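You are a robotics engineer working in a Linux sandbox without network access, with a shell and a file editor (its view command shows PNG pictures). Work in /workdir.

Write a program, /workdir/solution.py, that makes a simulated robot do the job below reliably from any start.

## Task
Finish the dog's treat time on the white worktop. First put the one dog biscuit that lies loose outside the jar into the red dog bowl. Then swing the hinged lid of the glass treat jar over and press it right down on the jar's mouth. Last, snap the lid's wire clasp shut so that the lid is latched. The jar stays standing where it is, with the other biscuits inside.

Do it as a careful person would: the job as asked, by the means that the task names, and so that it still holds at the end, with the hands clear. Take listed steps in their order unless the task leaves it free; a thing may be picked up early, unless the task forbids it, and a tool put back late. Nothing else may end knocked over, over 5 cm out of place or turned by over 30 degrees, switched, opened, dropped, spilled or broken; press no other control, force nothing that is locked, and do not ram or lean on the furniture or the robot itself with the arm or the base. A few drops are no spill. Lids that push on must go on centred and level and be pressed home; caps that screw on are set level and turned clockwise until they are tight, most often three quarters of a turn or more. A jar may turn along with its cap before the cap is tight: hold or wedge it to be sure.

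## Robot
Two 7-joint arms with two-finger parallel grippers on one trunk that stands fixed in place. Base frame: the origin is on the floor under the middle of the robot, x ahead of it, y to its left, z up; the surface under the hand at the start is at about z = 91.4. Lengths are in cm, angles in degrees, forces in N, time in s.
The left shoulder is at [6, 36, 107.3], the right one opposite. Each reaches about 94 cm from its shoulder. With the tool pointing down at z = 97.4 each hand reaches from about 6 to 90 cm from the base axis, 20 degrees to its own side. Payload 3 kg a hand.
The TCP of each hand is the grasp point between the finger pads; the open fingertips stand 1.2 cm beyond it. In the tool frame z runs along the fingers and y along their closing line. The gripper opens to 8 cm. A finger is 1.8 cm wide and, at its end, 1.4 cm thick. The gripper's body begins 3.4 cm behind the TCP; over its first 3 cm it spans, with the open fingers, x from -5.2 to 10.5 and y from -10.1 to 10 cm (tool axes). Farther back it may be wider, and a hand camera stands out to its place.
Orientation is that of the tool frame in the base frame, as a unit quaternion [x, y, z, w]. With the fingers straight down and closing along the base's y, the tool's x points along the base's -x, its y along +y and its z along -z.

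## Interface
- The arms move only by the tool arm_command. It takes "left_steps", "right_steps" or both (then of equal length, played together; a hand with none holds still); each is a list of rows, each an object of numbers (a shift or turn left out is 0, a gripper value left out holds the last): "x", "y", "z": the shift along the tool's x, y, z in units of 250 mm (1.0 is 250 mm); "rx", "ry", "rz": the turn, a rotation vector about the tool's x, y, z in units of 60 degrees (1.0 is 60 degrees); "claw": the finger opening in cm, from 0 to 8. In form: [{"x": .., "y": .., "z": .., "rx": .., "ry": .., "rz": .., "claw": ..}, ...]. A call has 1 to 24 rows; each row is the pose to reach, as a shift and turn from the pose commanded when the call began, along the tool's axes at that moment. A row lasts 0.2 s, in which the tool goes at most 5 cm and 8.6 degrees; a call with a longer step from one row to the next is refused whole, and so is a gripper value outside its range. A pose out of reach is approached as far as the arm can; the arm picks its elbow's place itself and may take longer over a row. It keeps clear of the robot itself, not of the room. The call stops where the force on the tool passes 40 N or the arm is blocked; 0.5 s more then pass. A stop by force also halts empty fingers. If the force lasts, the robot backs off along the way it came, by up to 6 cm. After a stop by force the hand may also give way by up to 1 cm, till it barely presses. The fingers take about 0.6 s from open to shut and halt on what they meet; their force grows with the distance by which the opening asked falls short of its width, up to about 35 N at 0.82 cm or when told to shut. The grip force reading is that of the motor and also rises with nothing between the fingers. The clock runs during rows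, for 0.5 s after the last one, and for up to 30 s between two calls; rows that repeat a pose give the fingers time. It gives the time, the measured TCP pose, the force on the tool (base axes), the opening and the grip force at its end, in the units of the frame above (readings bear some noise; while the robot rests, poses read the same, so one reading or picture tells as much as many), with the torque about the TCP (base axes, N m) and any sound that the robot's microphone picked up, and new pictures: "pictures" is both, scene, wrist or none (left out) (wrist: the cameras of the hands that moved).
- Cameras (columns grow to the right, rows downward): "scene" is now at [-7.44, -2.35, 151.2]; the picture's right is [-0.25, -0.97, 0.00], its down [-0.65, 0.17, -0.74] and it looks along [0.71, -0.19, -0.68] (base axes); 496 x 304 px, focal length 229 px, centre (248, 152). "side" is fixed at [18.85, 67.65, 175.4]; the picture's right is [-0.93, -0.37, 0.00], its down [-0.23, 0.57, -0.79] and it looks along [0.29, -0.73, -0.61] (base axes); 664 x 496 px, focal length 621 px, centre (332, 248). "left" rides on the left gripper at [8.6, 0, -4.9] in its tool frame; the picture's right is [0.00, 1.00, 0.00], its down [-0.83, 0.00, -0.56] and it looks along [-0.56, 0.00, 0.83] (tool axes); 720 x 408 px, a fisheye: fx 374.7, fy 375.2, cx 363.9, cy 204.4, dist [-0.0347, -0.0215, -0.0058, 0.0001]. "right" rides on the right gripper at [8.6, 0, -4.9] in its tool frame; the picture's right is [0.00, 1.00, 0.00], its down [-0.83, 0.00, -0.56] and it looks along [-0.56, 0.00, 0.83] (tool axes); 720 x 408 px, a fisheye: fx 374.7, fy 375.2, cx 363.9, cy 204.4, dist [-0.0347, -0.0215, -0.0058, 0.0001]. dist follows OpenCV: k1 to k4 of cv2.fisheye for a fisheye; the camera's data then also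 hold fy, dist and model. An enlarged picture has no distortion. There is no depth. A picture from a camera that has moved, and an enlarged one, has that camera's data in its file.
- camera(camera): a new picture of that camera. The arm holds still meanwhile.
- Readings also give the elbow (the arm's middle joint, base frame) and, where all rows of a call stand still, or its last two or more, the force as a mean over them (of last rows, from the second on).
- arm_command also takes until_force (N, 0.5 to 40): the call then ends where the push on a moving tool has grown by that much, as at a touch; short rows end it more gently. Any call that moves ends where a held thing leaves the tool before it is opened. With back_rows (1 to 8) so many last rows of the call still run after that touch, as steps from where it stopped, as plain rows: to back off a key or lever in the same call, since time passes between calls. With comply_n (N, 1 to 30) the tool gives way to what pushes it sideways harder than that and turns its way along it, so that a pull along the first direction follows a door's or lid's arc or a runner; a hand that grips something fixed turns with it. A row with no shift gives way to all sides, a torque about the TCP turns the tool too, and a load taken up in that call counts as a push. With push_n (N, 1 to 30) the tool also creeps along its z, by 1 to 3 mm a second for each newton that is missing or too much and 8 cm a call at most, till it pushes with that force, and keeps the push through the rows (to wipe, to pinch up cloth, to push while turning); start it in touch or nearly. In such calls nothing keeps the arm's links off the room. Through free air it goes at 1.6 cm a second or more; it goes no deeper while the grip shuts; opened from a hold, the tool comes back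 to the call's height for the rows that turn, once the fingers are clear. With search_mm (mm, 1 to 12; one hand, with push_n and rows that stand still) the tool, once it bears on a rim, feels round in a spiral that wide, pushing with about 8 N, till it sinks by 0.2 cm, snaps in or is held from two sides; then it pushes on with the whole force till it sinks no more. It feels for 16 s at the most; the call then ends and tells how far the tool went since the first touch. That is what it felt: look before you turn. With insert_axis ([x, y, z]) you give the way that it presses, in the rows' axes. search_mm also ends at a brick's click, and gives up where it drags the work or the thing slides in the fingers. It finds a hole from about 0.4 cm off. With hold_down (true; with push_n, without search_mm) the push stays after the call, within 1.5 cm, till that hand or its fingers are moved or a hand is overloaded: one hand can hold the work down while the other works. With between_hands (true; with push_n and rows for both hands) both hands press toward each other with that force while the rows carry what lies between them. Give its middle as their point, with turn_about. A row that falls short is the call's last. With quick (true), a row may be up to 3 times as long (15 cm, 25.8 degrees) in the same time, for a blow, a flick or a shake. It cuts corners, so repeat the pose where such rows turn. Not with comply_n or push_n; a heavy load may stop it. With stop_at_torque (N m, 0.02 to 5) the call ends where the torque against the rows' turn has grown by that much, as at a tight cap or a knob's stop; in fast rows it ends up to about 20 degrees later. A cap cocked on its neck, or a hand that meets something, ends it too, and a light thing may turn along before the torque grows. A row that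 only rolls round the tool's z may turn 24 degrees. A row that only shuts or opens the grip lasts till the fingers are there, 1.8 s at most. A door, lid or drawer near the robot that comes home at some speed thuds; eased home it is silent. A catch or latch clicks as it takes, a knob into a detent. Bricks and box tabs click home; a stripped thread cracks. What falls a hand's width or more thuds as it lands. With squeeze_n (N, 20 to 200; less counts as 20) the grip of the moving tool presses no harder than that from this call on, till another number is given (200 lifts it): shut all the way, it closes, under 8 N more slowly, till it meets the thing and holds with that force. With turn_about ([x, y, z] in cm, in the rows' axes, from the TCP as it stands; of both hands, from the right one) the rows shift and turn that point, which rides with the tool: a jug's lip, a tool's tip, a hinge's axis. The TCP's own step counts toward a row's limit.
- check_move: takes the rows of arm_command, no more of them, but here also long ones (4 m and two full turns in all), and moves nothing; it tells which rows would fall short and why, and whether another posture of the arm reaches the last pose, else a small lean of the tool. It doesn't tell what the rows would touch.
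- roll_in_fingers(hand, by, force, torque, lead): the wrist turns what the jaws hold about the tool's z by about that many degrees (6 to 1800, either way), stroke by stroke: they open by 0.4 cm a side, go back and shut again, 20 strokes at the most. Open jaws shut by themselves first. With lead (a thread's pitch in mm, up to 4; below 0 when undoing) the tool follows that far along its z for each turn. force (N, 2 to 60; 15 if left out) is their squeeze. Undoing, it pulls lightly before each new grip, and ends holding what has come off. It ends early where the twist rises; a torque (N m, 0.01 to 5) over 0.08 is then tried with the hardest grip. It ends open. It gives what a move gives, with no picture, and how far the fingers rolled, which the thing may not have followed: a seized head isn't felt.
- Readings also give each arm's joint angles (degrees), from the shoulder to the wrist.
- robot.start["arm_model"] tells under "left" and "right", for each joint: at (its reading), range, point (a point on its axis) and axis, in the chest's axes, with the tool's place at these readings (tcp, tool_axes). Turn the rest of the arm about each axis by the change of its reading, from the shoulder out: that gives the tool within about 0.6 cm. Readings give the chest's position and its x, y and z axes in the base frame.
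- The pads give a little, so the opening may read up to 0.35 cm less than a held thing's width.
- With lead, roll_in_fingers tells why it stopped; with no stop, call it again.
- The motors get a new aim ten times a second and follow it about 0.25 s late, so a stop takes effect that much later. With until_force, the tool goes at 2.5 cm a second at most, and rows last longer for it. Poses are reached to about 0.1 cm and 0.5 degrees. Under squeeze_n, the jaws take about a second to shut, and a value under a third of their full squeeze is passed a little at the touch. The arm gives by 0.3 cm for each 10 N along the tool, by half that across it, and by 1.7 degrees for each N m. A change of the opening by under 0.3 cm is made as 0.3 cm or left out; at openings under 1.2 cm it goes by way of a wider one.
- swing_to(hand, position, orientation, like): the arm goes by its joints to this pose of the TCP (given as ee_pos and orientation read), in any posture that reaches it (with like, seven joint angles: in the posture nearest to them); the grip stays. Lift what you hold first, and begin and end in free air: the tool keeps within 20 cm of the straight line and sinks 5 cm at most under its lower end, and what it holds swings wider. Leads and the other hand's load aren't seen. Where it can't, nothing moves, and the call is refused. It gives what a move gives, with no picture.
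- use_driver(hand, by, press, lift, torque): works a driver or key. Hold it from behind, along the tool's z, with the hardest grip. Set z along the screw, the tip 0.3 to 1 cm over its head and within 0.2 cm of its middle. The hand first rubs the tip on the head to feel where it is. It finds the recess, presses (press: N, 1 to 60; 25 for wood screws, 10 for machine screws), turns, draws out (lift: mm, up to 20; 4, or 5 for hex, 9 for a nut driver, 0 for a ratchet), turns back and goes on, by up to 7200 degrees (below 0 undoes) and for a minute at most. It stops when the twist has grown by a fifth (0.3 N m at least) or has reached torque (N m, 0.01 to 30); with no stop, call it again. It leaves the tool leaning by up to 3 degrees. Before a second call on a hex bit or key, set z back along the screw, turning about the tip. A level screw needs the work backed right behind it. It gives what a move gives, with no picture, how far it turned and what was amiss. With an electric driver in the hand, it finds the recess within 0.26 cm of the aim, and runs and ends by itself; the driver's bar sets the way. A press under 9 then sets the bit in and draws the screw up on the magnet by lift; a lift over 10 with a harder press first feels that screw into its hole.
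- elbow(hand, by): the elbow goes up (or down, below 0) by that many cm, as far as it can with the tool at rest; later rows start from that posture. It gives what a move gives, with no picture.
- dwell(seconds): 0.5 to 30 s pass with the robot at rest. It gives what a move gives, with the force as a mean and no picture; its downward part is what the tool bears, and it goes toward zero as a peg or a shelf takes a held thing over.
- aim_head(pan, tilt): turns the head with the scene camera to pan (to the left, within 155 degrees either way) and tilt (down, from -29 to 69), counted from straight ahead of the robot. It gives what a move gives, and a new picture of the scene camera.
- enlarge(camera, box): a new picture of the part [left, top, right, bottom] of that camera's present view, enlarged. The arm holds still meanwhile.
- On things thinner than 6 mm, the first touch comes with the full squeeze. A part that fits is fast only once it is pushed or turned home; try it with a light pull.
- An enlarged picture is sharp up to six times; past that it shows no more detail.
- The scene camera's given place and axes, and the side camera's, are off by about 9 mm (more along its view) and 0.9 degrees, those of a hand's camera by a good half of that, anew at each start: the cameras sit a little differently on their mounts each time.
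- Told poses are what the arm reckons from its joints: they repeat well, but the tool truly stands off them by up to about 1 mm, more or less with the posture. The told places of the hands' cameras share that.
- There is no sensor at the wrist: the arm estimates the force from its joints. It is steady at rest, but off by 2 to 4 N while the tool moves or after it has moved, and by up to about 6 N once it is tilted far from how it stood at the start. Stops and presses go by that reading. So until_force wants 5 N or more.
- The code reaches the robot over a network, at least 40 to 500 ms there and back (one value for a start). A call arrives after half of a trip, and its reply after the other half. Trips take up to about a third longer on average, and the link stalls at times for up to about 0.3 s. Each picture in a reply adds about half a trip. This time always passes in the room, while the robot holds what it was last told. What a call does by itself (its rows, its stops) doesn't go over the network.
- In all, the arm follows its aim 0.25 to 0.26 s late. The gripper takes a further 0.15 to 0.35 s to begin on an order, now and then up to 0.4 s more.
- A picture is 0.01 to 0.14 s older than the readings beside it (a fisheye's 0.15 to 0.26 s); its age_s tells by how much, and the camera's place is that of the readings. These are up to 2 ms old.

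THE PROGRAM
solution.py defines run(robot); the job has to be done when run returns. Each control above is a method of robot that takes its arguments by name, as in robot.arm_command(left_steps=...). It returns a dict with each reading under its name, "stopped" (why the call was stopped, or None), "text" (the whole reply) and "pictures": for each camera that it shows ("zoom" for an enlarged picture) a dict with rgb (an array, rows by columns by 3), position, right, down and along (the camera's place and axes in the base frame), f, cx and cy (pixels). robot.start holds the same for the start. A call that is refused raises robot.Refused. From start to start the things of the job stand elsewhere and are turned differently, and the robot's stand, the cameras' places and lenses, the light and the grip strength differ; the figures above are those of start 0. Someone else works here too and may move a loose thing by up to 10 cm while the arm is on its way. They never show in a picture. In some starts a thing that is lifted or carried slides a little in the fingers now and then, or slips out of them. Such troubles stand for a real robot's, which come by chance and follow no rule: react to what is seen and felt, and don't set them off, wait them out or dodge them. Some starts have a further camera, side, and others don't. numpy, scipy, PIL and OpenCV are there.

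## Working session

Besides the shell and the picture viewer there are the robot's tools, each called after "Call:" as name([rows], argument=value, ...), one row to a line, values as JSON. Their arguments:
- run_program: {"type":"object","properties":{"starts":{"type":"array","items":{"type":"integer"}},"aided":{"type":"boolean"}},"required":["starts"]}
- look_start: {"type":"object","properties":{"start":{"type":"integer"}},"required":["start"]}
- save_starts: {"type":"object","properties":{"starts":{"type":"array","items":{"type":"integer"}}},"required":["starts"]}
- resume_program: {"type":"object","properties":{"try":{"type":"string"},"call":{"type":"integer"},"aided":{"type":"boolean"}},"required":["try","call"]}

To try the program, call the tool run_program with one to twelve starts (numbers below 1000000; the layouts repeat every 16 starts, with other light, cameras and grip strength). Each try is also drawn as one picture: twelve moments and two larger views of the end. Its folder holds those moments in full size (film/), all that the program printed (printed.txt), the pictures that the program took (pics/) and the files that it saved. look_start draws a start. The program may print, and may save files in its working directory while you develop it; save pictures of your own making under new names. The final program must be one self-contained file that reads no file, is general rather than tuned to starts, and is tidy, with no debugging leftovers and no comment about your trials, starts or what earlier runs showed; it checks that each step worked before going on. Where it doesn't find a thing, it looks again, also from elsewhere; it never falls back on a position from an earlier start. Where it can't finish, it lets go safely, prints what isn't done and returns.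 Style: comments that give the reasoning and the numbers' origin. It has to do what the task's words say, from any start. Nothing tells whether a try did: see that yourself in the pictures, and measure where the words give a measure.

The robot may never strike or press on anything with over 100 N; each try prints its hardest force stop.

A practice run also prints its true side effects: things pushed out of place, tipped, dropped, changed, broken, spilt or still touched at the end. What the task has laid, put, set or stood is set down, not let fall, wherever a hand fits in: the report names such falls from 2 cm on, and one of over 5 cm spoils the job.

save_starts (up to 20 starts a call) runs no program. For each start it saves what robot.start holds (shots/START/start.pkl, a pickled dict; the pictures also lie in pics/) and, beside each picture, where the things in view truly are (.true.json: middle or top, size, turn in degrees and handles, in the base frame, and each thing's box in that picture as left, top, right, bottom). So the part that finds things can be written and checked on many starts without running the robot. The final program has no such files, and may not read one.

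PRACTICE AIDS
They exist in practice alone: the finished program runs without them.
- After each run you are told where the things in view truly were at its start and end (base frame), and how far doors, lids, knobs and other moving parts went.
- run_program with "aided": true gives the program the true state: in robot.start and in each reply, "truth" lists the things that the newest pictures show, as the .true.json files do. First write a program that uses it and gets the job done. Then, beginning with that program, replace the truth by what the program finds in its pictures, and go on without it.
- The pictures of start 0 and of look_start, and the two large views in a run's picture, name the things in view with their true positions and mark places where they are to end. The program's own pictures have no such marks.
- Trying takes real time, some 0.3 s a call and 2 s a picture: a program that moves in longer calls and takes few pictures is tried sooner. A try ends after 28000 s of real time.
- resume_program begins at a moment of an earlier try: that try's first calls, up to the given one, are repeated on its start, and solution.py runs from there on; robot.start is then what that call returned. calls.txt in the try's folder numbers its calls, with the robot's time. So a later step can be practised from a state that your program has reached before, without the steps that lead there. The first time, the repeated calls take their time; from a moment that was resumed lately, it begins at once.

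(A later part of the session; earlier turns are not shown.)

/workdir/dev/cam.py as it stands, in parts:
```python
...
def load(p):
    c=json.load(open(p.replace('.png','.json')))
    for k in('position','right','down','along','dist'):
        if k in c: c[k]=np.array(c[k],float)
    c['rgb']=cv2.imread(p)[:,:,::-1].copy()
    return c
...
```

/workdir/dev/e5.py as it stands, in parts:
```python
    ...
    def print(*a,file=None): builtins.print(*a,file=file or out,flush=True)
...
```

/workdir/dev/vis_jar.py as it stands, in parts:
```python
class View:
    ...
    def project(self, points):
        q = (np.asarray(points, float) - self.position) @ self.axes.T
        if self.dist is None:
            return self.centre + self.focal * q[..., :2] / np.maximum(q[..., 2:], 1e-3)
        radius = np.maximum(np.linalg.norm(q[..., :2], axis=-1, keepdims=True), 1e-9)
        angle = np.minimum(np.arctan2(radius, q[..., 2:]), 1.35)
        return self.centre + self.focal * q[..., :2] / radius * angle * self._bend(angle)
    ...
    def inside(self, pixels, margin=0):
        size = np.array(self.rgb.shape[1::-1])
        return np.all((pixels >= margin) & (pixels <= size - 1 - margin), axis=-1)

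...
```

```bash
cd /workdir; cat > dev/t3.py <<'EOF'
import sys,glob,json,time,pickle
exec(open('dev/motion.py').read()); exec(open('dev/vis_jar.py').read())
def truth(i):
    T={}
    for f in glob.glob(f'shots/{i}/pics/*.true.json'):
        for t in json.load(open(f))['things']: T[t['name']]=t
    return T
def chroma(v):
    l=np.log(cv2.GaussianBlur(v.rgb.astype(np.float32),(0,0),.7)+4)
    c=np.dstack([l[...,0]-l[...,1],l[...,1]-l[...,2]]); br=l.mean(2)
    grey=(br>np.log(70))&(br<np.log(235))&(np.abs(c).max(2)<.25)
    return c-np.median(c[grey],0),np.exp(br),np.median(c[grey],0)
if __name__=='__main__':
  rows={k:[] for k in('bis','bowl','brass','pile','wb','hook')}
  for d in sorted(glob.glob('shots/*')):
    i=int(d[6:]); s=pickle.load(open(d+'/start.pkl','rb')); T=truth(i); H=np.array(T['treat jar lid']['pivot'])
    if 'side' not in s['pictures']: print('no side',i)
    for n in('scene','left','right'):
        v=View(s['pictures'][n]); c,br,wb=chroma(v); rows['wb'].append(np.r_[wb,0])
        for k,P in(('bis',np.add(T['spare dog biscuit']['centre'],[0,0,.6])),('bowl',T['dog food bowl']['centre']),('pile',H+[-2,-1,-16]),('brass',H+[5,-85,-8]),('hook',H+[-11.4,-8.6,-21.8])):
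            p=v.project(P)
            if v.inside(p,30 if k!='bis' else 8):
                x,y=np.rint(p).astype(int); r=1 if k in('bis','hook') else 4
                rows[k].append(np.r_[np.median(c[y-r:y+r+1,x-r:x+r+1].reshape(-1,2),0),np.median(br[y-r:y+r+1,x-r:x+r+1])])
  np.set_printoptions(precision=2,suppress=True)
  for k,r in rows.items(): print(k,len(r)); print(np.percentile(r,[0,10,50,90,100],axis=0).T)
EOF
python3 dev/t3.py
```

```text
bis 96
[[  0.02   0.17   0.23   0.25   0.27]
 [  0.02   0.23   0.34   0.36   0.38]
 [ 57.62  76.84 106.07 136.85 181.61]]
bowl 95
[[ 0.8   0.91  0.99  1.06  1.12]
 [ 0.02  0.05  0.08  0.12  0.16]
 [28.08 35.89 49.41 62.8  89.83]]
brass 80
[[ 0.16  0.19  0.2   0.21  0.24]
 [ 0.4   0.41  0.44  0.46  0.53]
 [35.69 41.13 52.14 61.93 77.4 ]]
pile 108
[[  0.09   0.16   0.19   0.21   0.23]
 [  0.07   0.19   0.24   0.27   0.29]
 [ 47.59  68.62  89.14 108.87 132.23]]
wb 108
[[-0.07 -0.04  0.01  0.04  0.11]
 [-0.15 -0.04  0.    0.04  0.1 ]
 [ 0.    0.    0.    0.    0.  ]]
hook 108
[[ -0.13   0.02   0.05   0.12   0.3 ]
 [ -0.49  -0.1    0.04   0.12   0.25]
 [ 36.11  51.11  63.47  88.96 131.95]]
```

```bash
cd /workdir && ls -la . dev && cat dev/motion.py && cat dev/e6.py
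```

```text
.:
total 36
drwxr-xr-x  7 agent agent 4096 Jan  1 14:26 .
drwxr-xr-x 22 root  root  4096 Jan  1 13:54 ..
drwxr-xr-x  2 agent agent 4096 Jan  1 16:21 dev
drwxr-xr-x  2 agent agent 4096 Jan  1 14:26 pics
drwxr-xr-x 14 agent agent 4096 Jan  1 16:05 runs
drwxr-xr-x 38 agent agent 4096 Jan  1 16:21 shots
-rw-r--r--  1 agent agent 5256 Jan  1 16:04 solution.py
drwxr-xr-x  3 agent agent 4096 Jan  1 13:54 start0

dev:
total 72
drwxr-xr-x 2 agent agent 4096 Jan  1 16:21 .
drwxr-xr-x 7 agent agent 4096 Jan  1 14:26 ..
-rw-r--r-- 1 agent agent 1590 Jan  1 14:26 cam.py
-rw-r--r-- 1 agent agent  885 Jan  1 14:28 e1.py
-rw-r--r-- 1 agent agent  931 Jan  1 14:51 e2.py
-rw-r--r-- 1 agent agent 1416 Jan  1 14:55 e3.py
-rw-r--r-- 1 agent agent 1603 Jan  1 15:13 e4.py
-rw-r--r-- 1 agent agent 4740 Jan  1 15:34 e5.py
-rw-r--r-- 1 agent agent 1795 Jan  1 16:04 e6.py
-rw-r--r-- 1 agent agent 2643 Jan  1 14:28 lib.py
-rw-r--r-- 1 agent agent 3473 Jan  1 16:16 motion.py
-rw-r--r-- 1 agent agent 1396 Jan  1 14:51 rect.py
-rw-r--r-- 1 agent agent 2704 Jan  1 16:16 t1.py
-rw-r--r-- 1 agent agent 1504 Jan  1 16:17 t2.py
-rw-r--r-- 1 agent agent 1574 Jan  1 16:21 t3.py
-rw-r--r-- 1 agent agent 5450 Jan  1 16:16 vis_jar.py
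import copy
import cv2
import numpy as np
from scipy import ndimage
from scipy.optimize import least_squares
from scipy.spatial.transform import Rotation

UP = np.array([0.0, 0.0, 1.0])
TABLE = 91.4
TIP = 1.2

class GiveUp(Exception):
    pass

def orient(heading, pitch):
    h, p = np.radians([heading, pitch])
    z = np.array([np.cos(p) * np.cos(h), np.cos(p) * np.sin(h), -np.sin(p)])
    y = np.array([-np.sin(h), np.cos(h), 0.0])
    return Rotation.from_matrix(np.column_stack([np.cross(y, z), y, z]))

def polar(angle):
    return np.array([np.cos(np.radians(angle)), np.sin(np.radians(angle))])

class Arms:
    def __init__(self, robot):
        self.robot = robot
        self.state = robot.start
    def pose(self, hand):
        return np.array(self.state[hand + "_ee_pos"]), Rotation.from_quat(self.state[hand + "_orientation"])
    def force(self, hand):
        return np.array(self.state[hand + "_contact_force"])
    def send(self, rows, **options):
        self.state = self.robot.arm_command(**{h + "_steps": r for h, r in rows.items()}, **options)
        return not self.state["stopped"]
    @staticmethod
    def row(start, goal, claw=None):
        back = start[1].inv()
        values = np.r_[back.apply(goal[0] - start[0]) / 25, (back * goal[1]).as_rotvec(degrees=True) / 60]
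        row = dict(zip(("x", "y", "z", "rx", "ry", "rz"), values.tolist()))
        return row if claw is None else {**row, "claw": claw}
    def follow(self, paths, step=3.5, turn=7.0, claw=None, **options):
        here = {h: self.pose(h) for h in paths}
        dense = {h: [] for h in paths}
        for goals in zip(*paths.values()):
            legs = {h: (p - here[h][0], (here[h][1].inv() * r).as_rotvec()) for h, (p, r) in zip(paths, goals)}
            n = max(int(max(np.linalg.norm(d) / step, np.degrees(np.linalg.norm(w)) / turn)) + 1 for d, w in legs.values())
            for h, (d, w) in legs.items():
                dense[h] += [(here[h][0] + d * k / n, here[h][1] * Rotation.from_rotvec(w * k / n)) for k in range(1, n + 1)]
                here[h] = dense[h][-1]
        for k in range(0, len(next(iter(dense.values()))), 24):
            rows = {h: [self.row(self.pose(h), goal, claw) for goal in dense[h][k:k + 24]] for h in paths}
            if not self.send(rows, **options):
                return False
        return True
    def go(self, hand, *poses, **options):
        return self.follow({hand: poses}, **options)
    def nudge(self, hand, shift, rows=1, **options):
        here = self.pose(hand)
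        return self.send({hand: [self.row(here, (here[0] + shift * k / rows, here[1])) for k in range(1, rows + 1)]}, **options)

class Jar:
    def __init__(self, x, y, z, heading):
        self.hinge = np.array([x, y, z]); self.heading = heading
        self.front = np.r_[-polar(heading), 0.0]
        self.left = np.r_[polar(heading + 90), 0.0]
    def at(self, front, up, left=0.0):
        return self.hinge + front * self.front + up * UP + left * self.left
    def on_lid(self, angle, along, above, left=0.0):
        return self.at(*(along * polar(angle - 28) + above * polar(angle + 62)), left)
    def tool(self, turn, pitch):
        return orient(self.heading + turn, pitch)

def by_tip(point, rotation, edge=0.0):
    return point - rotation.apply([edge, 0, TIP]), rotation

def by_camera(point, rotation, distance):
    return point - rotation.apply(np.array([8.6, 0, -4.9]) + distance * np.array([-0.49, 0, 0.87])), rotation
def run(robot):
    A=Arms(robot); T={}
    def upd(r):
        for t in r.get('truth',[]): T[t['name']]=t
    upd(robot.start); upd(robot.camera(camera='right'))
    lid=T['treat jar lid']; jar=Jar(*lid['pivot'],44.0)
    def st(tag,cam=None):
        l=A.state; upd(l); o=[]
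        if cam: upd(robot.camera(camera=cam))
        for h in('left','right'):
            p,R=A.pose(h); tip=p+R.apply([0,0,1.2])-jar.hinge; F=A.force(h)
            o+=[h[0],*np.round([tip@jar.front,tip[2]],2).tolist(),np.round([F@jar.front,F[2],F@jar.left],1).tolist()]
        print(tag,*o,l['left_width'],bool(l['stopped']),l.get('heard'),T['jar clasp']['now'],T['treat jar lid']['pivot'][:2])
    RR=jar.tool(12,22); RV=jar.tool(-90,90)
    UC=1.9
    A.go('left',by_tip(jar.at(UC,5,5),jar.tool(-90,60)),by_tip(jar.at(UC,2.4),RV),claw=3.0); st('above')
    A.go('left',by_tip(jar.at(UC,-1.2),RV),step=0.15,until_force=6); st('touch')
    L0=A.force('left')
    A.send({'left':[{}]*10},push_n=26); st('hold','left')
    def clasp(ang,n):
        return by_tip(jar.at(*(np.array([10.18,-4.8])+4.3*polar(ang-118)+n*polar(ang-28))),RR)
    A.go('right',clasp(80,2.2),step=1.5)
    A.go('right',*[clasp(x,1.0) for x in range(75,8,-5)],step=0.5); st('near')
    d=np.r_[-jar.front[:2]*np.cos(.3),np.sin(.3)]
    def both(dl,dr,n=1):
        A.send({h:[A.row(A.pose(h),(A.pose(h)[0]+v*k/n,A.pose(h)[1])) for k in range(1,n+1)] for h,v in(('left',dl),('right',dr))})
    for k in range(20):
        both(jar.front*0.08,d*0.12); st(k)
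        if A.state.get('heard')=='click' or A.force('right')@jar.front>28: break
    both(-jar.front*0.08*(k+1),-d*0.12*(k+1),8); st('off')
    A.nudge('right',-d*1.0,5); st('off')
    A.go('right',by_tip(jar.at(18,-6),RR)); st('clear','right')
    A.nudge('left',UP*4,16); st('lift')
```

```bash
cd /workdir && cat dev/e5.py && cat dev/vis_jar.py && cat dev/t2.py && cat dev/t3.py && cat dev/cam.py
```

```text
import json,builtins
def run(robot):
    A=Arms(robot); T={}; out=open('log.txt','w')
    def print(*a,file=None): builtins.print(*a,file=file or out,flush=True)
    def upd(r):
        for t in r.get('truth',[]): T[t['name']]=t
    upd(robot.start)
    lid=T['treat jar lid']; jar=Jar(*lid['pivot'],44.0)
    def st(tag,cam=None,q=False):
        l=A.state; upd(l); o=[]
        if cam: upd(robot.camera(camera=cam))
        for h in('left','right'):
            p,R=A.pose(h); tip=p+R.apply([0,0,1.2])-jar.hinge; F=A.force(h)
            o+=[h[0],np.round([tip@jar.front,tip[2],tip@jar.left],2).tolist(),np.round([F@jar.front,F[2],F@jar.left],1).tolist()]
        print(tag,*o,l['stopped'],l.get('heard'),'lid',T['treat jar lid']['now'],'clasp',T['jar clasp']['now'],T['treat jar lid']['pivot'])
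        print('Q',json.dumps([tag,l['left_joint angles'],l['right_joint angles'],l['left_width'],l['right_width']]),file=log)
    log=open('joints.txt','w')
    A.state=robot.aim_head(pan=8,tilt=30)
    robot.enlarge(camera='scene',box=[148,60,348,183])
    b=T['spare dog biscuit']; c=np.array(b['centre']); h=(b['yaw']+70)%180-70; R=orient(h,90)
    A.go('right',(np.r_[c[:2],TABLE+16],R),claw=6.0); st('high','right')
    A.go('right',(np.r_[c[:2],TABLE+7],R)); st('hover','right')
    A.go('right',(np.r_[c[:2],TABLE+1.55],R),step=0.6,until_force=8); st('down','right')
    A.send({'right':[{'claw':0.0}]},squeeze_n=20); print('width',A.state['right_width'],A.state['right_gripper_force'])
    A.go('right',(np.r_[c[:2],TABLE+10],R),step=1.5); st('up','right'); print('width',A.state['right_width'])
    w=np.array(T['dog food bowl']['centre']); R=orient(0,90)
    A.go('right',(np.r_[w[:2],TABLE+10],R),step=2.5); st('bowl','right'); print('width',A.state['right_width'])
    A.go('right',(np.r_[w[:2],TABLE+2.8],R),step=0.6,until_force=6); st('in','right'); print(A.pose('right')[0],T['spare dog biscuit'])
    A.send({'right':[{'claw':5.0}]}); st('open')
    A.go('right',(np.r_[w[:2],TABLE+12],R),step=1.5); st('out','right'); print(T['spare dog biscuit'])
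    A.go('right',(np.r_[w[:2]-[6,0],TABLE+26],R),claw=0.0); st('out2','right')
    # looks
    g=jar.on_lid(150,5.6,-0.1)
    A.go('left',(np.r_[A.pose('left')[0][:2],128],orient(0,80)),by_camera(g,jar.tool(-15,38),27),claw=0.0); st('L1','left')
    A.go('left',by_camera(g,jar.tool(-65,38),25)); st('L2','left')
    RL=jar.tool(-90,15)
    A.go('left',by_tip(jar.at(0,8,14),jar.tool(-90,25)),by_tip(jar.on_lid(150,8,5.0,9),RL)); st('Lbeside')
    A.go('right',by_camera(g,jar.tool(-15,38),27)); st('R1','right')
    A.go('right',by_camera(g,jar.tool(35,30),25)); st('R2','right')
    A.go('right',by_camera(g,jar.tool(15,15),25)); st('R3','right')
    def catch(angle):
        s=np.clip((100-angle)/110,0,1)
        return by_tip(jar.on_lid(angle,12.7+1.2*s,0),jar.tool(20,10+10*s),-0.9)
    push=lambda angle: by_tip(jar.on_lid(angle,8,3.4,2),RL)
    A.go('right',catch(105),step=2); st('catch')
    A.go('left',by_tip(jar.on_lid(150,8,5.0,2),RL),step=1,until_force=8); st('behind')
    A.go('left',*[push(x) for x in range(150,114,-4)]); st('tipped','left')
    for x0 in (110,100,90):
        xs=[x0,x0-3,x0-6,x0-9]
        A.follow({'left':[push(x) for x in xs],'right':[catch(x-10) for x in xs]}); st(('both',xs[-1]))
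    robot.camera(camera='side')
    A.go('left',by_tip(jar.at(0,9,9),jar.tool(-90,30))); st('Laway','left')
    for x0 in (70,50,30):
        A.go('right',*[catch(x) for x in np.arange(x0-2.5,x0-21,-2.5)]); st(('lower',x0-20),'left' if x0 in(50,10) else None)
    for x0 in (10,6,2,-2,-6,-10):
        A.go('right',*[catch(x0-k*0.8) for k in range(1,6)]); st(('ease',x0-4))
    RR=jar.tool(12,22)
    A.go('right',by_tip(jar.at(17,-10),RR),by_tip(jar.at(19,-5),RR)); st('Raway','right')
    RV=jar.tool(-90,90)
    A.go('left',by_tip(jar.at(2.3,5,5),jar.tool(-90,60)),by_tip(jar.at(2.3,2.4),RV)); st('above','left')
    A.go('left',by_tip(jar.at(2.3,-0.2),RV),step=0.15,until_force=6); st('touch')
    A.send({'left':[{}]*10},push_n=28,hold_down=True); st('hold')
    def clasp(ang,n):
        return by_tip(jar.at(*(np.array([10.18,-4.8])+4.2*polar(ang-118)+n*polar(ang-28))),RR)
    A.go('right',clasp(80,2.2),step=1.5); st('over')
    A.go('right',*[clasp(x,1.0) for x in range(75,8,-5)],step=0.5); st('near')
    d=np.r_[-jar.front[:2]*np.cos(.3),np.sin(.3)]
    for k in range(20):
        A.nudge('right',d*0.12); st(('snap',k))
        if A.state.get('heard')=='click' or A.force('right')@jar.front>28: break
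    A.nudge('right',-d*1.0,5); st('off')
    A.go('right',by_tip(jar.at(18,-6),RR)); st('clear','right')
    A.nudge('left',UP*3,10); st('lift')
    A.go('left',by_tip(jar.at(8,8,12),jar.tool(-80,45))); st('end','left')
    log.close()
class View:
    def __init__(self, picture, name=None):
        self.name = name
        self.rgb = np.asarray(picture["rgb"])
        self.position = np.array(picture["position"], float)
        self.axes = np.array([picture["right"], picture["down"], picture["along"]], float)
        self.focal = np.array([picture["f"], picture.get("fy", picture["f"])], float)
        self.centre = np.array([picture["cx"], picture["cy"]], float)
        self.dist = picture["dist"] if picture.get("model") == "fisheye" else None
    def _bend(self, angle):
        return 1 + sum(k * angle ** (2 * i + 2) for i, k in enumerate(self.dist))
    def project(self, points):
        q = (np.asarray(points, float) - self.position) @ self.axes.T
        if self.dist is None:
            return self.centre + self.focal * q[..., :2] / np.maximum(q[..., 2:], 1e-3)
        radius = np.maximum(np.linalg.norm(q[..., :2], axis=-1, keepdims=True), 1e-9)
        angle = np.minimum(np.arctan2(radius, q[..., 2:]), 1.35)
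        return self.centre + self.focal * q[..., :2] / radius * angle * self._bend(angle)
    def rays(self, pixels):
        q = (np.asarray(pixels, float) - self.centre) / self.focal
        radius = np.maximum(np.linalg.norm(q, axis=-1, keepdims=True), 1e-9)
        if self.dist is None:
            angle = np.arctan(radius)
        else:
            angle = radius
            for _ in range(8):
                angle = radius / self._bend(angle)
        return np.concatenate([q / radius * np.sin(angle), np.cos(angle)], -1) @ self.axes
    def on_level(self, pixels, z):
        rays = self.rays(pixels)
        return self.position + rays * (z - self.position[2]) / np.minimum(rays[..., 2:], -1e-3)
    def scale(self, point):
        return np.linalg.norm(self.project(point + self.axes[0]) - self.project(point))
    def inside(self, pixels, margin=0):
        size = np.array(self.rgb.shape[1::-1])
        return np.all((pixels >= margin) & (pixels <= size - 1 - margin), axis=-1)

GASKET = np.array([5.6, -0.15, 4.75, 0.4, 150.0])
RING = np.radians(np.arange(0, 360, 5))

def gasket_outline(jar, eye, G=None):
    along, above, radius, thick, angle = GASKET if G is None else G
    centre = jar.on_lid(angle, along, above)
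    outward = np.outer(np.cos(RING), jar.on_lid(angle, 1, 0) - jar.hinge) + np.outer(np.sin(RING), jar.left)
    wall_shows = outward @ (eye - centre) > radius
    return centre + radius * outward + np.outer(wall_shows * thick, jar.on_lid(angle, 0, 1) - jar.hinge), outward

def pixel_outline(view, jar):
    points, outward = gasket_outline(jar, view.position)
    pixels = view.project(points)
    tangent = view.project(points + 0.1 * np.roll(outward, -len(RING) // 4, axis=0)) - pixels
    normals = tangent[:, ::-1] * [1, -1] / np.linalg.norm(tangent, axis=1, keepdims=True)
    return pixels, normals * np.sign(np.sum(normals * (pixels - pixels.mean(0))))

def brightness(view, blur):
    return cv2.GaussianBlur(np.log(view.rgb.mean(2, dtype=np.float32) + 8), (0, 0), blur)

def match_gasket(view, guess, reach, turns, depths):
    middle = guess.on_lid(150, *GASKET[:2])
    scale = view.scale(middle)
    half = int(reach * scale) + 1
    log = brightness(view, max(0.8, 0.1 * scale))
    gain = max(0.8, 0.1 * scale) * 2.5 / 8
    gx, gy = (np.pad(gain * cv2.Sobel(log, cv2.CV_32F, *order), half) for order in ((1, 0), (0, 1)))
    sight = (middle - view.position) / np.linalg.norm(middle - view.position)
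    best = (-1, None, None)
    for turn in turns:
        for depth in depths:
            jar = Jar(*guess.hinge, guess.heading + turn)
            jar = Jar(*(jar.hinge + depth * sight + (middle - jar.on_lid(150, *GASKET[:2])) * (len(depths) > 1)), jar.heading)
            if (jar.on_lid(150, 0, -1) - jar.hinge) @ sight > -0.25:
                continue
            pixels, normals = pixel_outline(view, jar)
            score = np.zeros((2 * half + 1,) * 2, np.float32)
            seen = view.inside(pixels)
            for (x, y), (nx, ny) in zip(np.rint(pixels[seen]).astype(int), normals[seen].tolist()):
                window = np.s_[y:y + 2 * half + 1, x:x + 2 * half + 1]
                score += np.clip((gx[window] * nx + gy[window] * ny) / 0.15, -1, 1)
            _, top, _, place = cv2.minMaxLoc(score / len(RING))
            if top > best[0]:
                best = (top, jar, np.array(place) - half)
    top, jar, shift = best
    if jar is None:
        return top, None
    middle = jar.on_lid(150, *GASKET[:2])
    moved = view.position + view.rays(view.project(middle) + shift) * np.linalg.norm(middle - view.position)
    return top, Jar(*(jar.hinge + moved - middle), jar.heading)

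def gasket_edges(view, jar, reach=0.3):
    pixels, normals = pixel_outline(view, jar)
    steps = np.linspace(-1, 1, 41) * reach * view.scale(jar.hinge)
    lines = (pixels[:, None] + normals[:, None] * steps[:, None]).astype(np.float32)
    rise = np.gradient(ndimage.map_coordinates(brightness(view, 1.0), [lines[..., 1], lines[..., 0]], order=3, mode="nearest"), steps, axis=1)
    peak = rise.argmax(1)
    good = (rise.max(1) > 0.025) & (peak > 0) & (peak < 40) & view.inside(pixels, 8)
    return good, (pixels + normals * steps[peak][:, None])[good], normals[good]

def remounted(view, error):
    true = copy.copy(view)
    true.position = view.position + error[:3] @ view.axes
    true.axes = Rotation.from_rotvec(error[3:], degrees=True).as_matrix() @ view.axes
    return true
s=open('dev/t1.py').read(); s=s[:s.index("np.set_printoptions")].replace("cv2.imwrite(","0 and cv2.imwrite(")
s=s.replace("data=[];","GASKET[:]=[5.43,-.15,4.97,.39,151.3]\ndata=[];")
exec(s)
np.set_printoptions(precision=2,suppress=True,linewidth=150)
def rob(r,s=.4): return np.sign(r)*s*np.sqrt(np.log1p((r/s)**2))
MP=np.tile([.3,.3,.7,.3,.3,.3],2)
def resid(jar,m,sh,obs,G):
    out=[m/MP,sh.ravel()/0.08]
    for (v,good,px,nm),d in zip(obs,sh):
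        w=remounted(v,(m[:6] if v.name=='left' else m[6:])+np.r_[d,0,0,0])
        r=np.sum((w.project(gasket_outline(jar,w.position,G)[0][good])-px)*nm,1)
        out.append(rob(r,.7)/0.7)
    return np.concatenate(out)
def fit(true,obs,G):
    f=lambda x: np.r_[resid(Jar(*x[:4]),x[4:16],x[16:].reshape(-1,3),obs,G),(x[2]-114.9)/.05]
    s=least_squares(f,np.r_[true.hinge+[.3,-.3,0],45,np.zeros(12+3*len(obs))],max_nfev=40,x_scale=1.0)
    j=Jar(*s.x[:4]); e=j.at(5,0)-true.at(5,0)
    return np.r_[e@true.front,e@true.left,j.heading-44]
def cal(x):
    return np.concatenate([resid(Jar(*t.hinge,44.0),x[5+27*i:17+27*i],x[17+27*i:32+27*i].reshape(-1,3),o,x[:5]) for i,(t,o) in enumerate(data)])
s=least_squares(cal,np.r_[GASKET,np.zeros(27*6)],max_nfev=25); G=s.x[:5]; print(G); print(s.x[5:].reshape(-1,27)[:,:12]); print(s.x[5:].reshape(-1,27)[:,12:].reshape(-1,3).std(0))
for sub in ([0,1,2,3,4],[0,1,2,3],[0,1],[2,3,4],[1,2,3]):
    t=time.time(); print(sub,np.array([fit(tr,[o[k] for k in sub],G) for tr,o in data]).T,round((time.time()-t)/6,2))
import sys,glob,json,time,pickle
exec(open('dev/motion.py').read()); exec(open('dev/vis_jar.py').read())
def truth(i):
    T={}
    for f in glob.glob(f'shots/{i}/pics/*.true.json'):
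        for t in json.load(open(f))['things']: T[t['name']]=t
    return T
def chroma(v):
    l=np.log(cv2.GaussianBlur(v.rgb.astype(np.float32),(0,0),.7)+4)
    c=np.dstack([l[...,0]-l[...,1],l[...,1]-l[...,2]]); br=l.mean(2)
    grey=(br>np.log(70))&(br<np.log(235))&(np.abs(c).max(2)<.25)
    return c-np.median(c[grey],0),np.exp(br),np.median(c[grey],0)
if __name__=='__main__':
  rows={k:[] for k in('bis','bowl','brass','pile','wb','hook')}
  for d in sorted(glob.glob('shots/*')):
    i=int(d[6:]); s=pickle.load(open(d+'/start.pkl','rb')); T=truth(i); H=np.array(T['treat jar lid']['pivot'])
    if 'side' not in s['pictures']: print('no side',i)
    for n in('scene','left','right'):
        v=View(s['pictures'][n]); c,br,wb=chroma(v); rows['wb'].append(np.r_[wb,0])
        for k,P in(('bis',np.add(T['spare dog biscuit']['centre'],[0,0,.6])),('bowl',T['dog food bowl']['centre']),('pile',H+[-2,-1,-16]),('brass',H+[5,-85,-8]),('hook',H+[-11.4,-8.6,-21.8])):
            p=v.project(P)
            if v.inside(p,30 if k!='bis' else 8):
                x,y=np.rint(p).astype(int); r=1 if k in('bis','hook') else 4
                rows[k].append(np.r_[np.median(c[y-r:y+r+1,x-r:x+r+1].reshape(-1,2),0),np.median(br[y-r:y+r+1,x-r:x+r+1])])
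  np.set_printoptions(precision=2,suppress=True)
  for k,r in rows.items(): print(k,len(r)); print(np.percentile(r,[0,10,50,90,100],axis=0).T)
import json,numpy as np,cv2
def load(p):
    c=json.load(open(p.replace('.png','.json')))
    for k in('position','right','down','along','dist'):
        if k in c: c[k]=np.array(c[k],float)
    c['rgb']=cv2.imread(p)[:,:,::-1].copy()
    return c
def ray(c,u,v):
    x=(np.asarray(u,float)-c['cx'])/c['f']; y=(np.asarray(v,float)-c['cy'])/c.get('fy',c['f'])
    if c.get('model')=='fisheye':
        rd=np.maximum(np.hypot(x,y),1e-9); th=rd.copy(); k=c['dist']
        for _ in range(12): th=rd/(1+k[0]*th**2+k[1]*th**4+k[2]*th**6+k[3]*th**8)
        d=np.stack([x/rd*np.sin(th),y/rd*np.sin(th),np.cos(th)],-1)
    else: d=np.stack([x,y,np.ones_like(x)],-1)
    d=d@np.array([c['right'],c['down'],c['along']])
    return d/np.linalg.norm(d,axis=-1,keepdims=True)
def proj(c,P):
    q=(np.asarray(P,float)-c['position'])@np.array([c['right'],c['down'],c['along']]).T
    if c.get('model')=='fisheye':
        r=np.maximum(np.hypot(q[...,0],q[...,1]),1e-9); th=np.arctan2(r,q[...,2]); k=c['dist']
        s=th*(1+k[0]*th**2+k[1]*th**4+k[2]*th**6+k[3]*th**8)/r
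    else: s=1/q[...,2]
    return np.stack([c['cx']+c['f']*q[...,0]*s,c['cy']+c.get('fy',c['f'])*q[...,1]*s],-1)
def onplane(c,u,v,axis,val):
    d=ray(c,u,v); t=(val-c['position'][axis])/d[...,axis]; return c['position']+d*np.asarray(t)[...,None]
def tri(obs):
    A=np.zeros((3,3));b=np.zeros(3)
    for c,u,v in obs:
        d=ray(c,u,v); M=np.eye(3)-np.outer(d,d); A+=M; b+=M@c['position']
    P=np.linalg.solve(A,b)
    return P.round(2),[round(float(np.linalg.norm(np.cross(P-c['position'],ray(c,u,v)))),2) for c,u,v in obs]
```

View /workdir/start0/pics/000_scene.png

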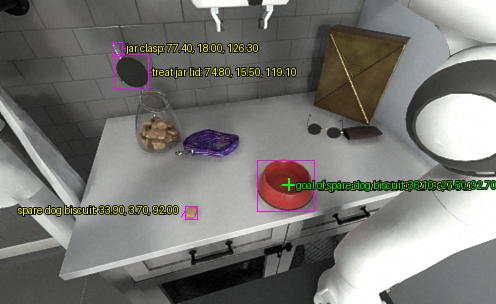

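View /workdir/start0/pics/000_right.png

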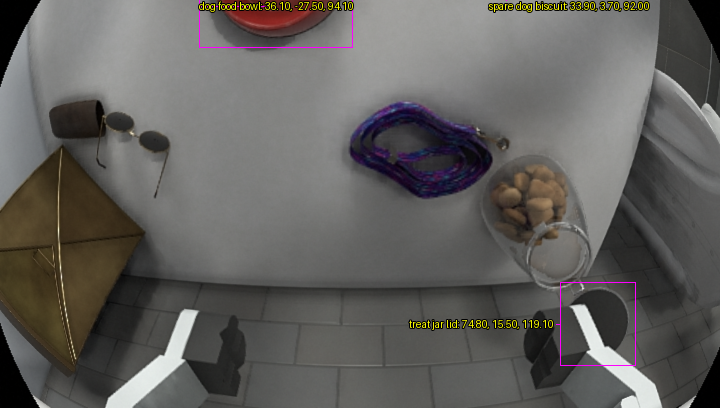

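```bash
cd /workdir && ls runs runs/* | head -120; cat dev/t1.py; ls shots/0 shots/0/pics; cat shots/0/pics/*scene*.true.json | head -c 3000; nproc
```

```text
runs:
002_start0
003_start0
004_start0
005_start0
006_start0
007_start0
008_start1
008_start3
008_start6
008_start7
008_start9
009_start9

runs/002_start0:
calls.txt
film
film.png
pics
printed.txt
solution.py

runs/003_start0:
calls.txt
film
film.png
pics
printed.txt
solution.py

runs/004_start0:
calls.txt
film
film.png
pics
printed.txt
solution.py

runs/005_start0:
calls.txt
film
film.png
pics
printed.txt
solution.py

runs/006_start0:
calls.txt
film
film.png
pics
printed.txt
solution.py

runs/007_start0:
calls.txt
film
film.png
joints.txt
pics
printed.txt
solution.py

runs/008_start1:
calls.txt
film
film.png
joints.txt
log.txt
pics
printed.txt
solution.py

runs/008_start3:
calls.txt
film
film.png
joints.txt
log.txt
pics
printed.txt
solution.py

runs/008_start6:
calls.txt
film
film.png
joints.txt
log.txt
pics
printed.txt
solution.py

runs/008_start7:
calls.txt
film
film.png
joints.txt
log.txt
pics
printed.txt
solution.py

runs/008_start9:
calls.txt
film
film.png
joints.txt
log.txt
pics
printed.txt
solution.py

runs/009_start9:
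calls.txt
film
film.png
pics
printed.txt
solution.py
import sys,glob,json,time,pickle
exec(open('dev/motion.py').read()); exec(open('dev/vis_jar.py').read())
sys.path.insert(0,'dev'); from cam import load
H={'007_start0':(72.2,13),'008_start1':(72.2,8),'008_start3':(77.24,18.03),'008_start6':(77.2,8),'008_start7':(77.2,13),'008_start9':(72.2,18)}
data=[];tiles=[]
rng=np.random.default_rng(0)
for r,h in H.items():
    true=Jar(*h,114.9,44.0); g=true.on_lid(150,5.6,0); obs=[]
    for f in sorted(glob.glob(f'runs/{r}/pics/*.png')):
        n=f.split('_')[-1][:-4]
        if n not in('left','right'): continue
        v=View(load(f),n); d=np.linalg.norm(v.position-g)
        if not(24<d<28 and np.linalg.norm(v.project(g)-[364,170])<30) or len(obs)>=5: continue
        t=time.time(); guess=Jar(*(true.hinge+rng.normal(size=3)*[1.2,1.2,0]),44+rng.normal()*4)
        s,j=match_gasket(v,guess,4.5,np.arange(-12,13,3),np.arange(-4,4.1,.8))
        good,px,nm=gasket_edges(v,j)
        0 and print(r,f[-14:],round(s,2),(j.on_lid(150,5.6,0)-g).round(2),round(j.heading,1),good.sum(),round(time.time()-t,2))
        obs.append((v,good,px,nm))
        c=v.project(g).astype(int); im=np.ascontiguousarray(v.rgb[:,:,::-1]); im=cv2.convertScaleAbs(im,alpha=1.5)
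        im=cv2.resize(im[c[1]-100:c[1]+100,c[0]-100:c[0]+100],None,fx=1.4,fy=1.4)
        for p in px: cv2.circle(im,tuple(np.rint((p-c+100+.5)*1.4-.5).astype(int)),1,(0,255,0),-1)
        tiles.append(im)
    data.append((true,obs))
cv2.imwrite('pics/a.png',np.vstack([np.hstack(tiles[r:r+5]) for r in (5,15,25)]))

np.set_printoptions(precision=2,suppress=True,linewidth=150)
def outl(jar,eye,G):
    along, above, radius, thick, angle, rb = G
    centre = jar.on_lid(angle, along, above)
    outward = np.outer(np.cos(RING), jar.on_lid(angle, 1, 0) - jar.hinge) + np.outer(np.sin(RING)*rb, jar.left)
    w=np.clip((outward @ (eye - centre)-radius)/2+.5,0,1)
    return centre + radius * outward + np.outer(w * thick, jar.on_lid(angle, 0, 1) - jar.hinge)
def rob(r,s=.4): return np.sign(r)*s*np.sqrt(np.log1p((r/s)**2))
def res(x,raw=False):
    G=x[:6]; out=[]; R=[]
    for i,(true,obs) in enumerate(data):
        m=x[7+12*i:19+12*i]; jar=Jar(*true.hinge,x[6]); out.append(m/0.35)
        for v,good,px,nm in obs:
            w=remounted(v,m[:6] if v.name=='left' else m[6:])
            r=np.sum((w.project(outl(jar,w.position,G)[good])-px)*nm,1); R.append(r)
            out.append(rob(r,1.0)/1.5)
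    return R if raw else np.concatenate(out)
s=least_squares(res,np.r_[5.5,-.1,4.95,.3,150,1,44,np.zeros(12*len(data))],max_nfev=40)
print(s.x[:7]); print(s.x[7:].reshape(-1,12)); R=res(s.x,True)
print(np.array([np.median(abs(r)) for r in R]).reshape(-1,5))
for k in (0,1,3): print(R[5+k][::3])
shots/0:
pics
start.pkl

shots/0/pics:
000_left.json
000_left.png
000_left.true.json
000_right.json
000_right.png
000_right.true.json
000_scene.json
000_scene.png
000_scene.true.json
000_side.json
000_side.png
000_side.true.json
{"time_s": 0.0, "things": [{"name": "spare dog biscuit", "centre": [33.9, 3.7, 92.0], "size": [4.1, 3.1, 1.3], "yaw": 159.0, "tilt": 0, "foot_top_z": [91.4, 92.7], "box": [185, 206, 197, 219]}, {"name": "dog food bowl", "centre": [36.1, -27.5, 94.1], "size": [19.0, 18.5, 5.5], "yaw": 161.0, "tilt": 0, "foot_top_z": [91.4, 96.9], "box": [257, 160, 314, 211]}, {"name": "treat jar lid", "centre": [74.8, 15.5, 119.1], "handles": [[76.9, 17.5, 123.2]], "moves": "turns", "axis": [-0.69, 0.72, 0.0], "pivot": [72.2, 13.0, 114.9], "now": 150.0, "shut_open": [0.0, 150.0], "box": [115, 54, 148, 89]}, {"name": "jar clasp", "centre": [77.4, 18.0, 126.3], "handles": [[77.9, 18.5, 127.5]], "moves": "turns", "axis": [-0.69, 0.72, 0.0], "pivot": [76.8, 17.5, 124.1], "now": 75.0, "shut_open": [0.0, 75.0], "box": [112, 42, 122, 56]}]}2
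```

```bash
cd /workdir && cat > dev/m1.py <<'E'
import pickle,cv2,numpy as np
t=[]
for i in range(16):
    s=pickle.load(open(f'shots/{i}/start.pkl','rb')); im=np.ascontiguousarray(s['pictures']['scene']['rgb'][:,:,::-1])
    cv2.putText(im,f"{i} {s['head pan, tilt']}",(5,15),0,.5,(0,255,0),1); t.append(im)
    print(i,im.shape,round(s['pictures']['scene']['f']),s['left_ee_pos'],s['right_ee_pos'],s['left_orientation'],s['right_orientation'],s['pictures']['right']['rgb'].shape)
t=[cv2.resize(x,(496,304)) for x in t]
cv2.imwrite('pics/a.png',np.vstack([np.hstack(t[r:r+4]) for r in range(0,16,4)]))
print(s.keys()); print({k:v for k,v in s['pictures']['right'].items() if k!='rgb'})
E
python3 dev/m1.py
```

```text
0 (304, 496, 3) 229 [27.96, 18.66, 149.04] [46.03, -15.41, 139.18] [0.001, 1.0, 0.0, 0.0] [0.0, 1.0, 0.0, 0.0] (408, 720, 3)
1 (304, 496, 3) 228 [38.31, 14.7, 142.04] [46.35, -14.29, 139.19] [0.0, 1.0, -0.001, 0.0] [0.001, 1.0, 0.0, 0.0] (408, 720, 3)
2 (304, 496, 3) 218 [30.69, 13.71, 148.29] [32.05, -9.93, 144.44] [0.0, 1.0, 0.0, 0.0] [0.0, 1.0, 0.0, 0.001] (408, 720, 3)
3 (304, 496, 3) 228 [27.29, 19.47, 149.67] [32.52, -8.27, 146.27] [0.001, 1.0, 0.0, 0.0] [0.0, 1.0, 0.0, 0.0] (408, 720, 3)
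4 (304, 496, 3) 228 [37.84, 15.8, 143.41] [37.07, -17.62, 143.45] [0.001, 1.0, 0.0, 0.0] [0.0, 1.0, 0.0, -0.001] (408, 720, 3)
5 (304, 496, 3) 240 [44.32, 19.77, 139.26] [47.95, -19.31, 139.15] [0.002, 1.0, 0.0, 0.002] [-0.002, 1.0, 0.0, 0.0] (408, 720, 3)
6 (304, 496, 3) 205 [37.36, 16.99, 144.79] [31.13, -12.43, 147.94] [0.0, 1.0, 0.0, 0.0] [0.0, 1.0, 0.001, 0.0] (408, 720, 3)
7 (304, 496, 3) 226 [37.58, 16.65, 144.37] [31.85, -10.75, 143.93] [-0.002, 1.0, 0.0, 0.001] [0.004, 1.0, -0.001, 0.0] (408, 720, 3)
8 (304, 496, 3) 231 [35.97, 19.8, 145.82] [46.51, -13.83, 139.21] [0.0, 1.0, 0.0, 0.0] [0.0, 1.0, 0.0, 0.001] (408, 720, 3)
9 (304, 496, 3) 202 [40.41, 26.85, 139.25] [46.53, -13.71, 139.15] [-0.001, 1.0, -0.001, 0.001] [0.0, 1.0, 0.0, 0.0] (408, 720, 3)
10 (304, 496, 3) 202 [38.43, 14.27, 143.6] [45.1, -17.94, 139.15] [0.001, 1.0, 0.0, 0.001] [0.0, 1.0, 0.0, 0.0] (408, 720, 3)
11 (304, 496, 3) 203 [36.46, 18.9, 143.7] [32.31, -9.26, 146.63] [0.002, 1.0, -0.002, -0.001] [0.0, 1.0, 0.0, 0.0] (408, 720, 3)
12 (304, 496, 3) 236 [42.51, 23.38, 142.78] [39.68, -10.58, 139.14] [0.0, 1.0, 0.001, 0.0] [0.0, 1.0, 0.0, 0.0] (408, 720, 3)
13 (304, 496, 3) 191 [43.03, 22.46, 143.43] [38.45, -14.26, 141.82] [0.0, 1.0, 0.0, 0.0] [0.0, 1.0, 0.0, 0.0] (408, 720, 3)
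14 (304, 496, 3) 210 [40.97, 25.95, 143.07] [32.97, -6.32, 146.05] [0.0, 1.0, 0.0, 0.0] [-0.001, 1.0, -0.001, -0.002] (408, 720, 3)
15 (304, 496, 3) 251 [42.02, 24.23, 143.76] [32.62, -7.85, 146.51] [0.0, 1.0, -0.001, 0.001] [0.0, 1.0, 0.0, 0.0] (408, 720, 3)
dict_keys(['stopped', 'text', 'clock', 'left_ee_pos', 'left_orientation', 'left_contact_force', 'left_torque', 'left_width', 'left_gripper_force', 'left_joint angles', 'left_elbow', 'right_ee_pos', 'right_orientation', 'right_contact_force', 'right_torque', 'right_width', 'right_gripper_force', 'right_joint angles', 'right_elbow', 'chest position', 'chest axes', 'head pan, tilt', 'pictures', 'arm_model'])
{'position': array([ 24.03,  -7.87, 151.45]), 'right': array([ 1.e-04,  1.e+00, -5.e-04]), 'down': array([8.268e-01, 2.000e-04, 5.624e-01]), 'along': array([ 5.624e-01, -4.000e-04, -8.268e-01]), 'f': 374.7, 'cx': 363.9, 'cy': 204.4, 'fy': 375.2, 'dist': array([-0.0347, -0.0215, -0.0058,  0.0001]), 'model': 'fisheye', 'age_s': 0.185}
```

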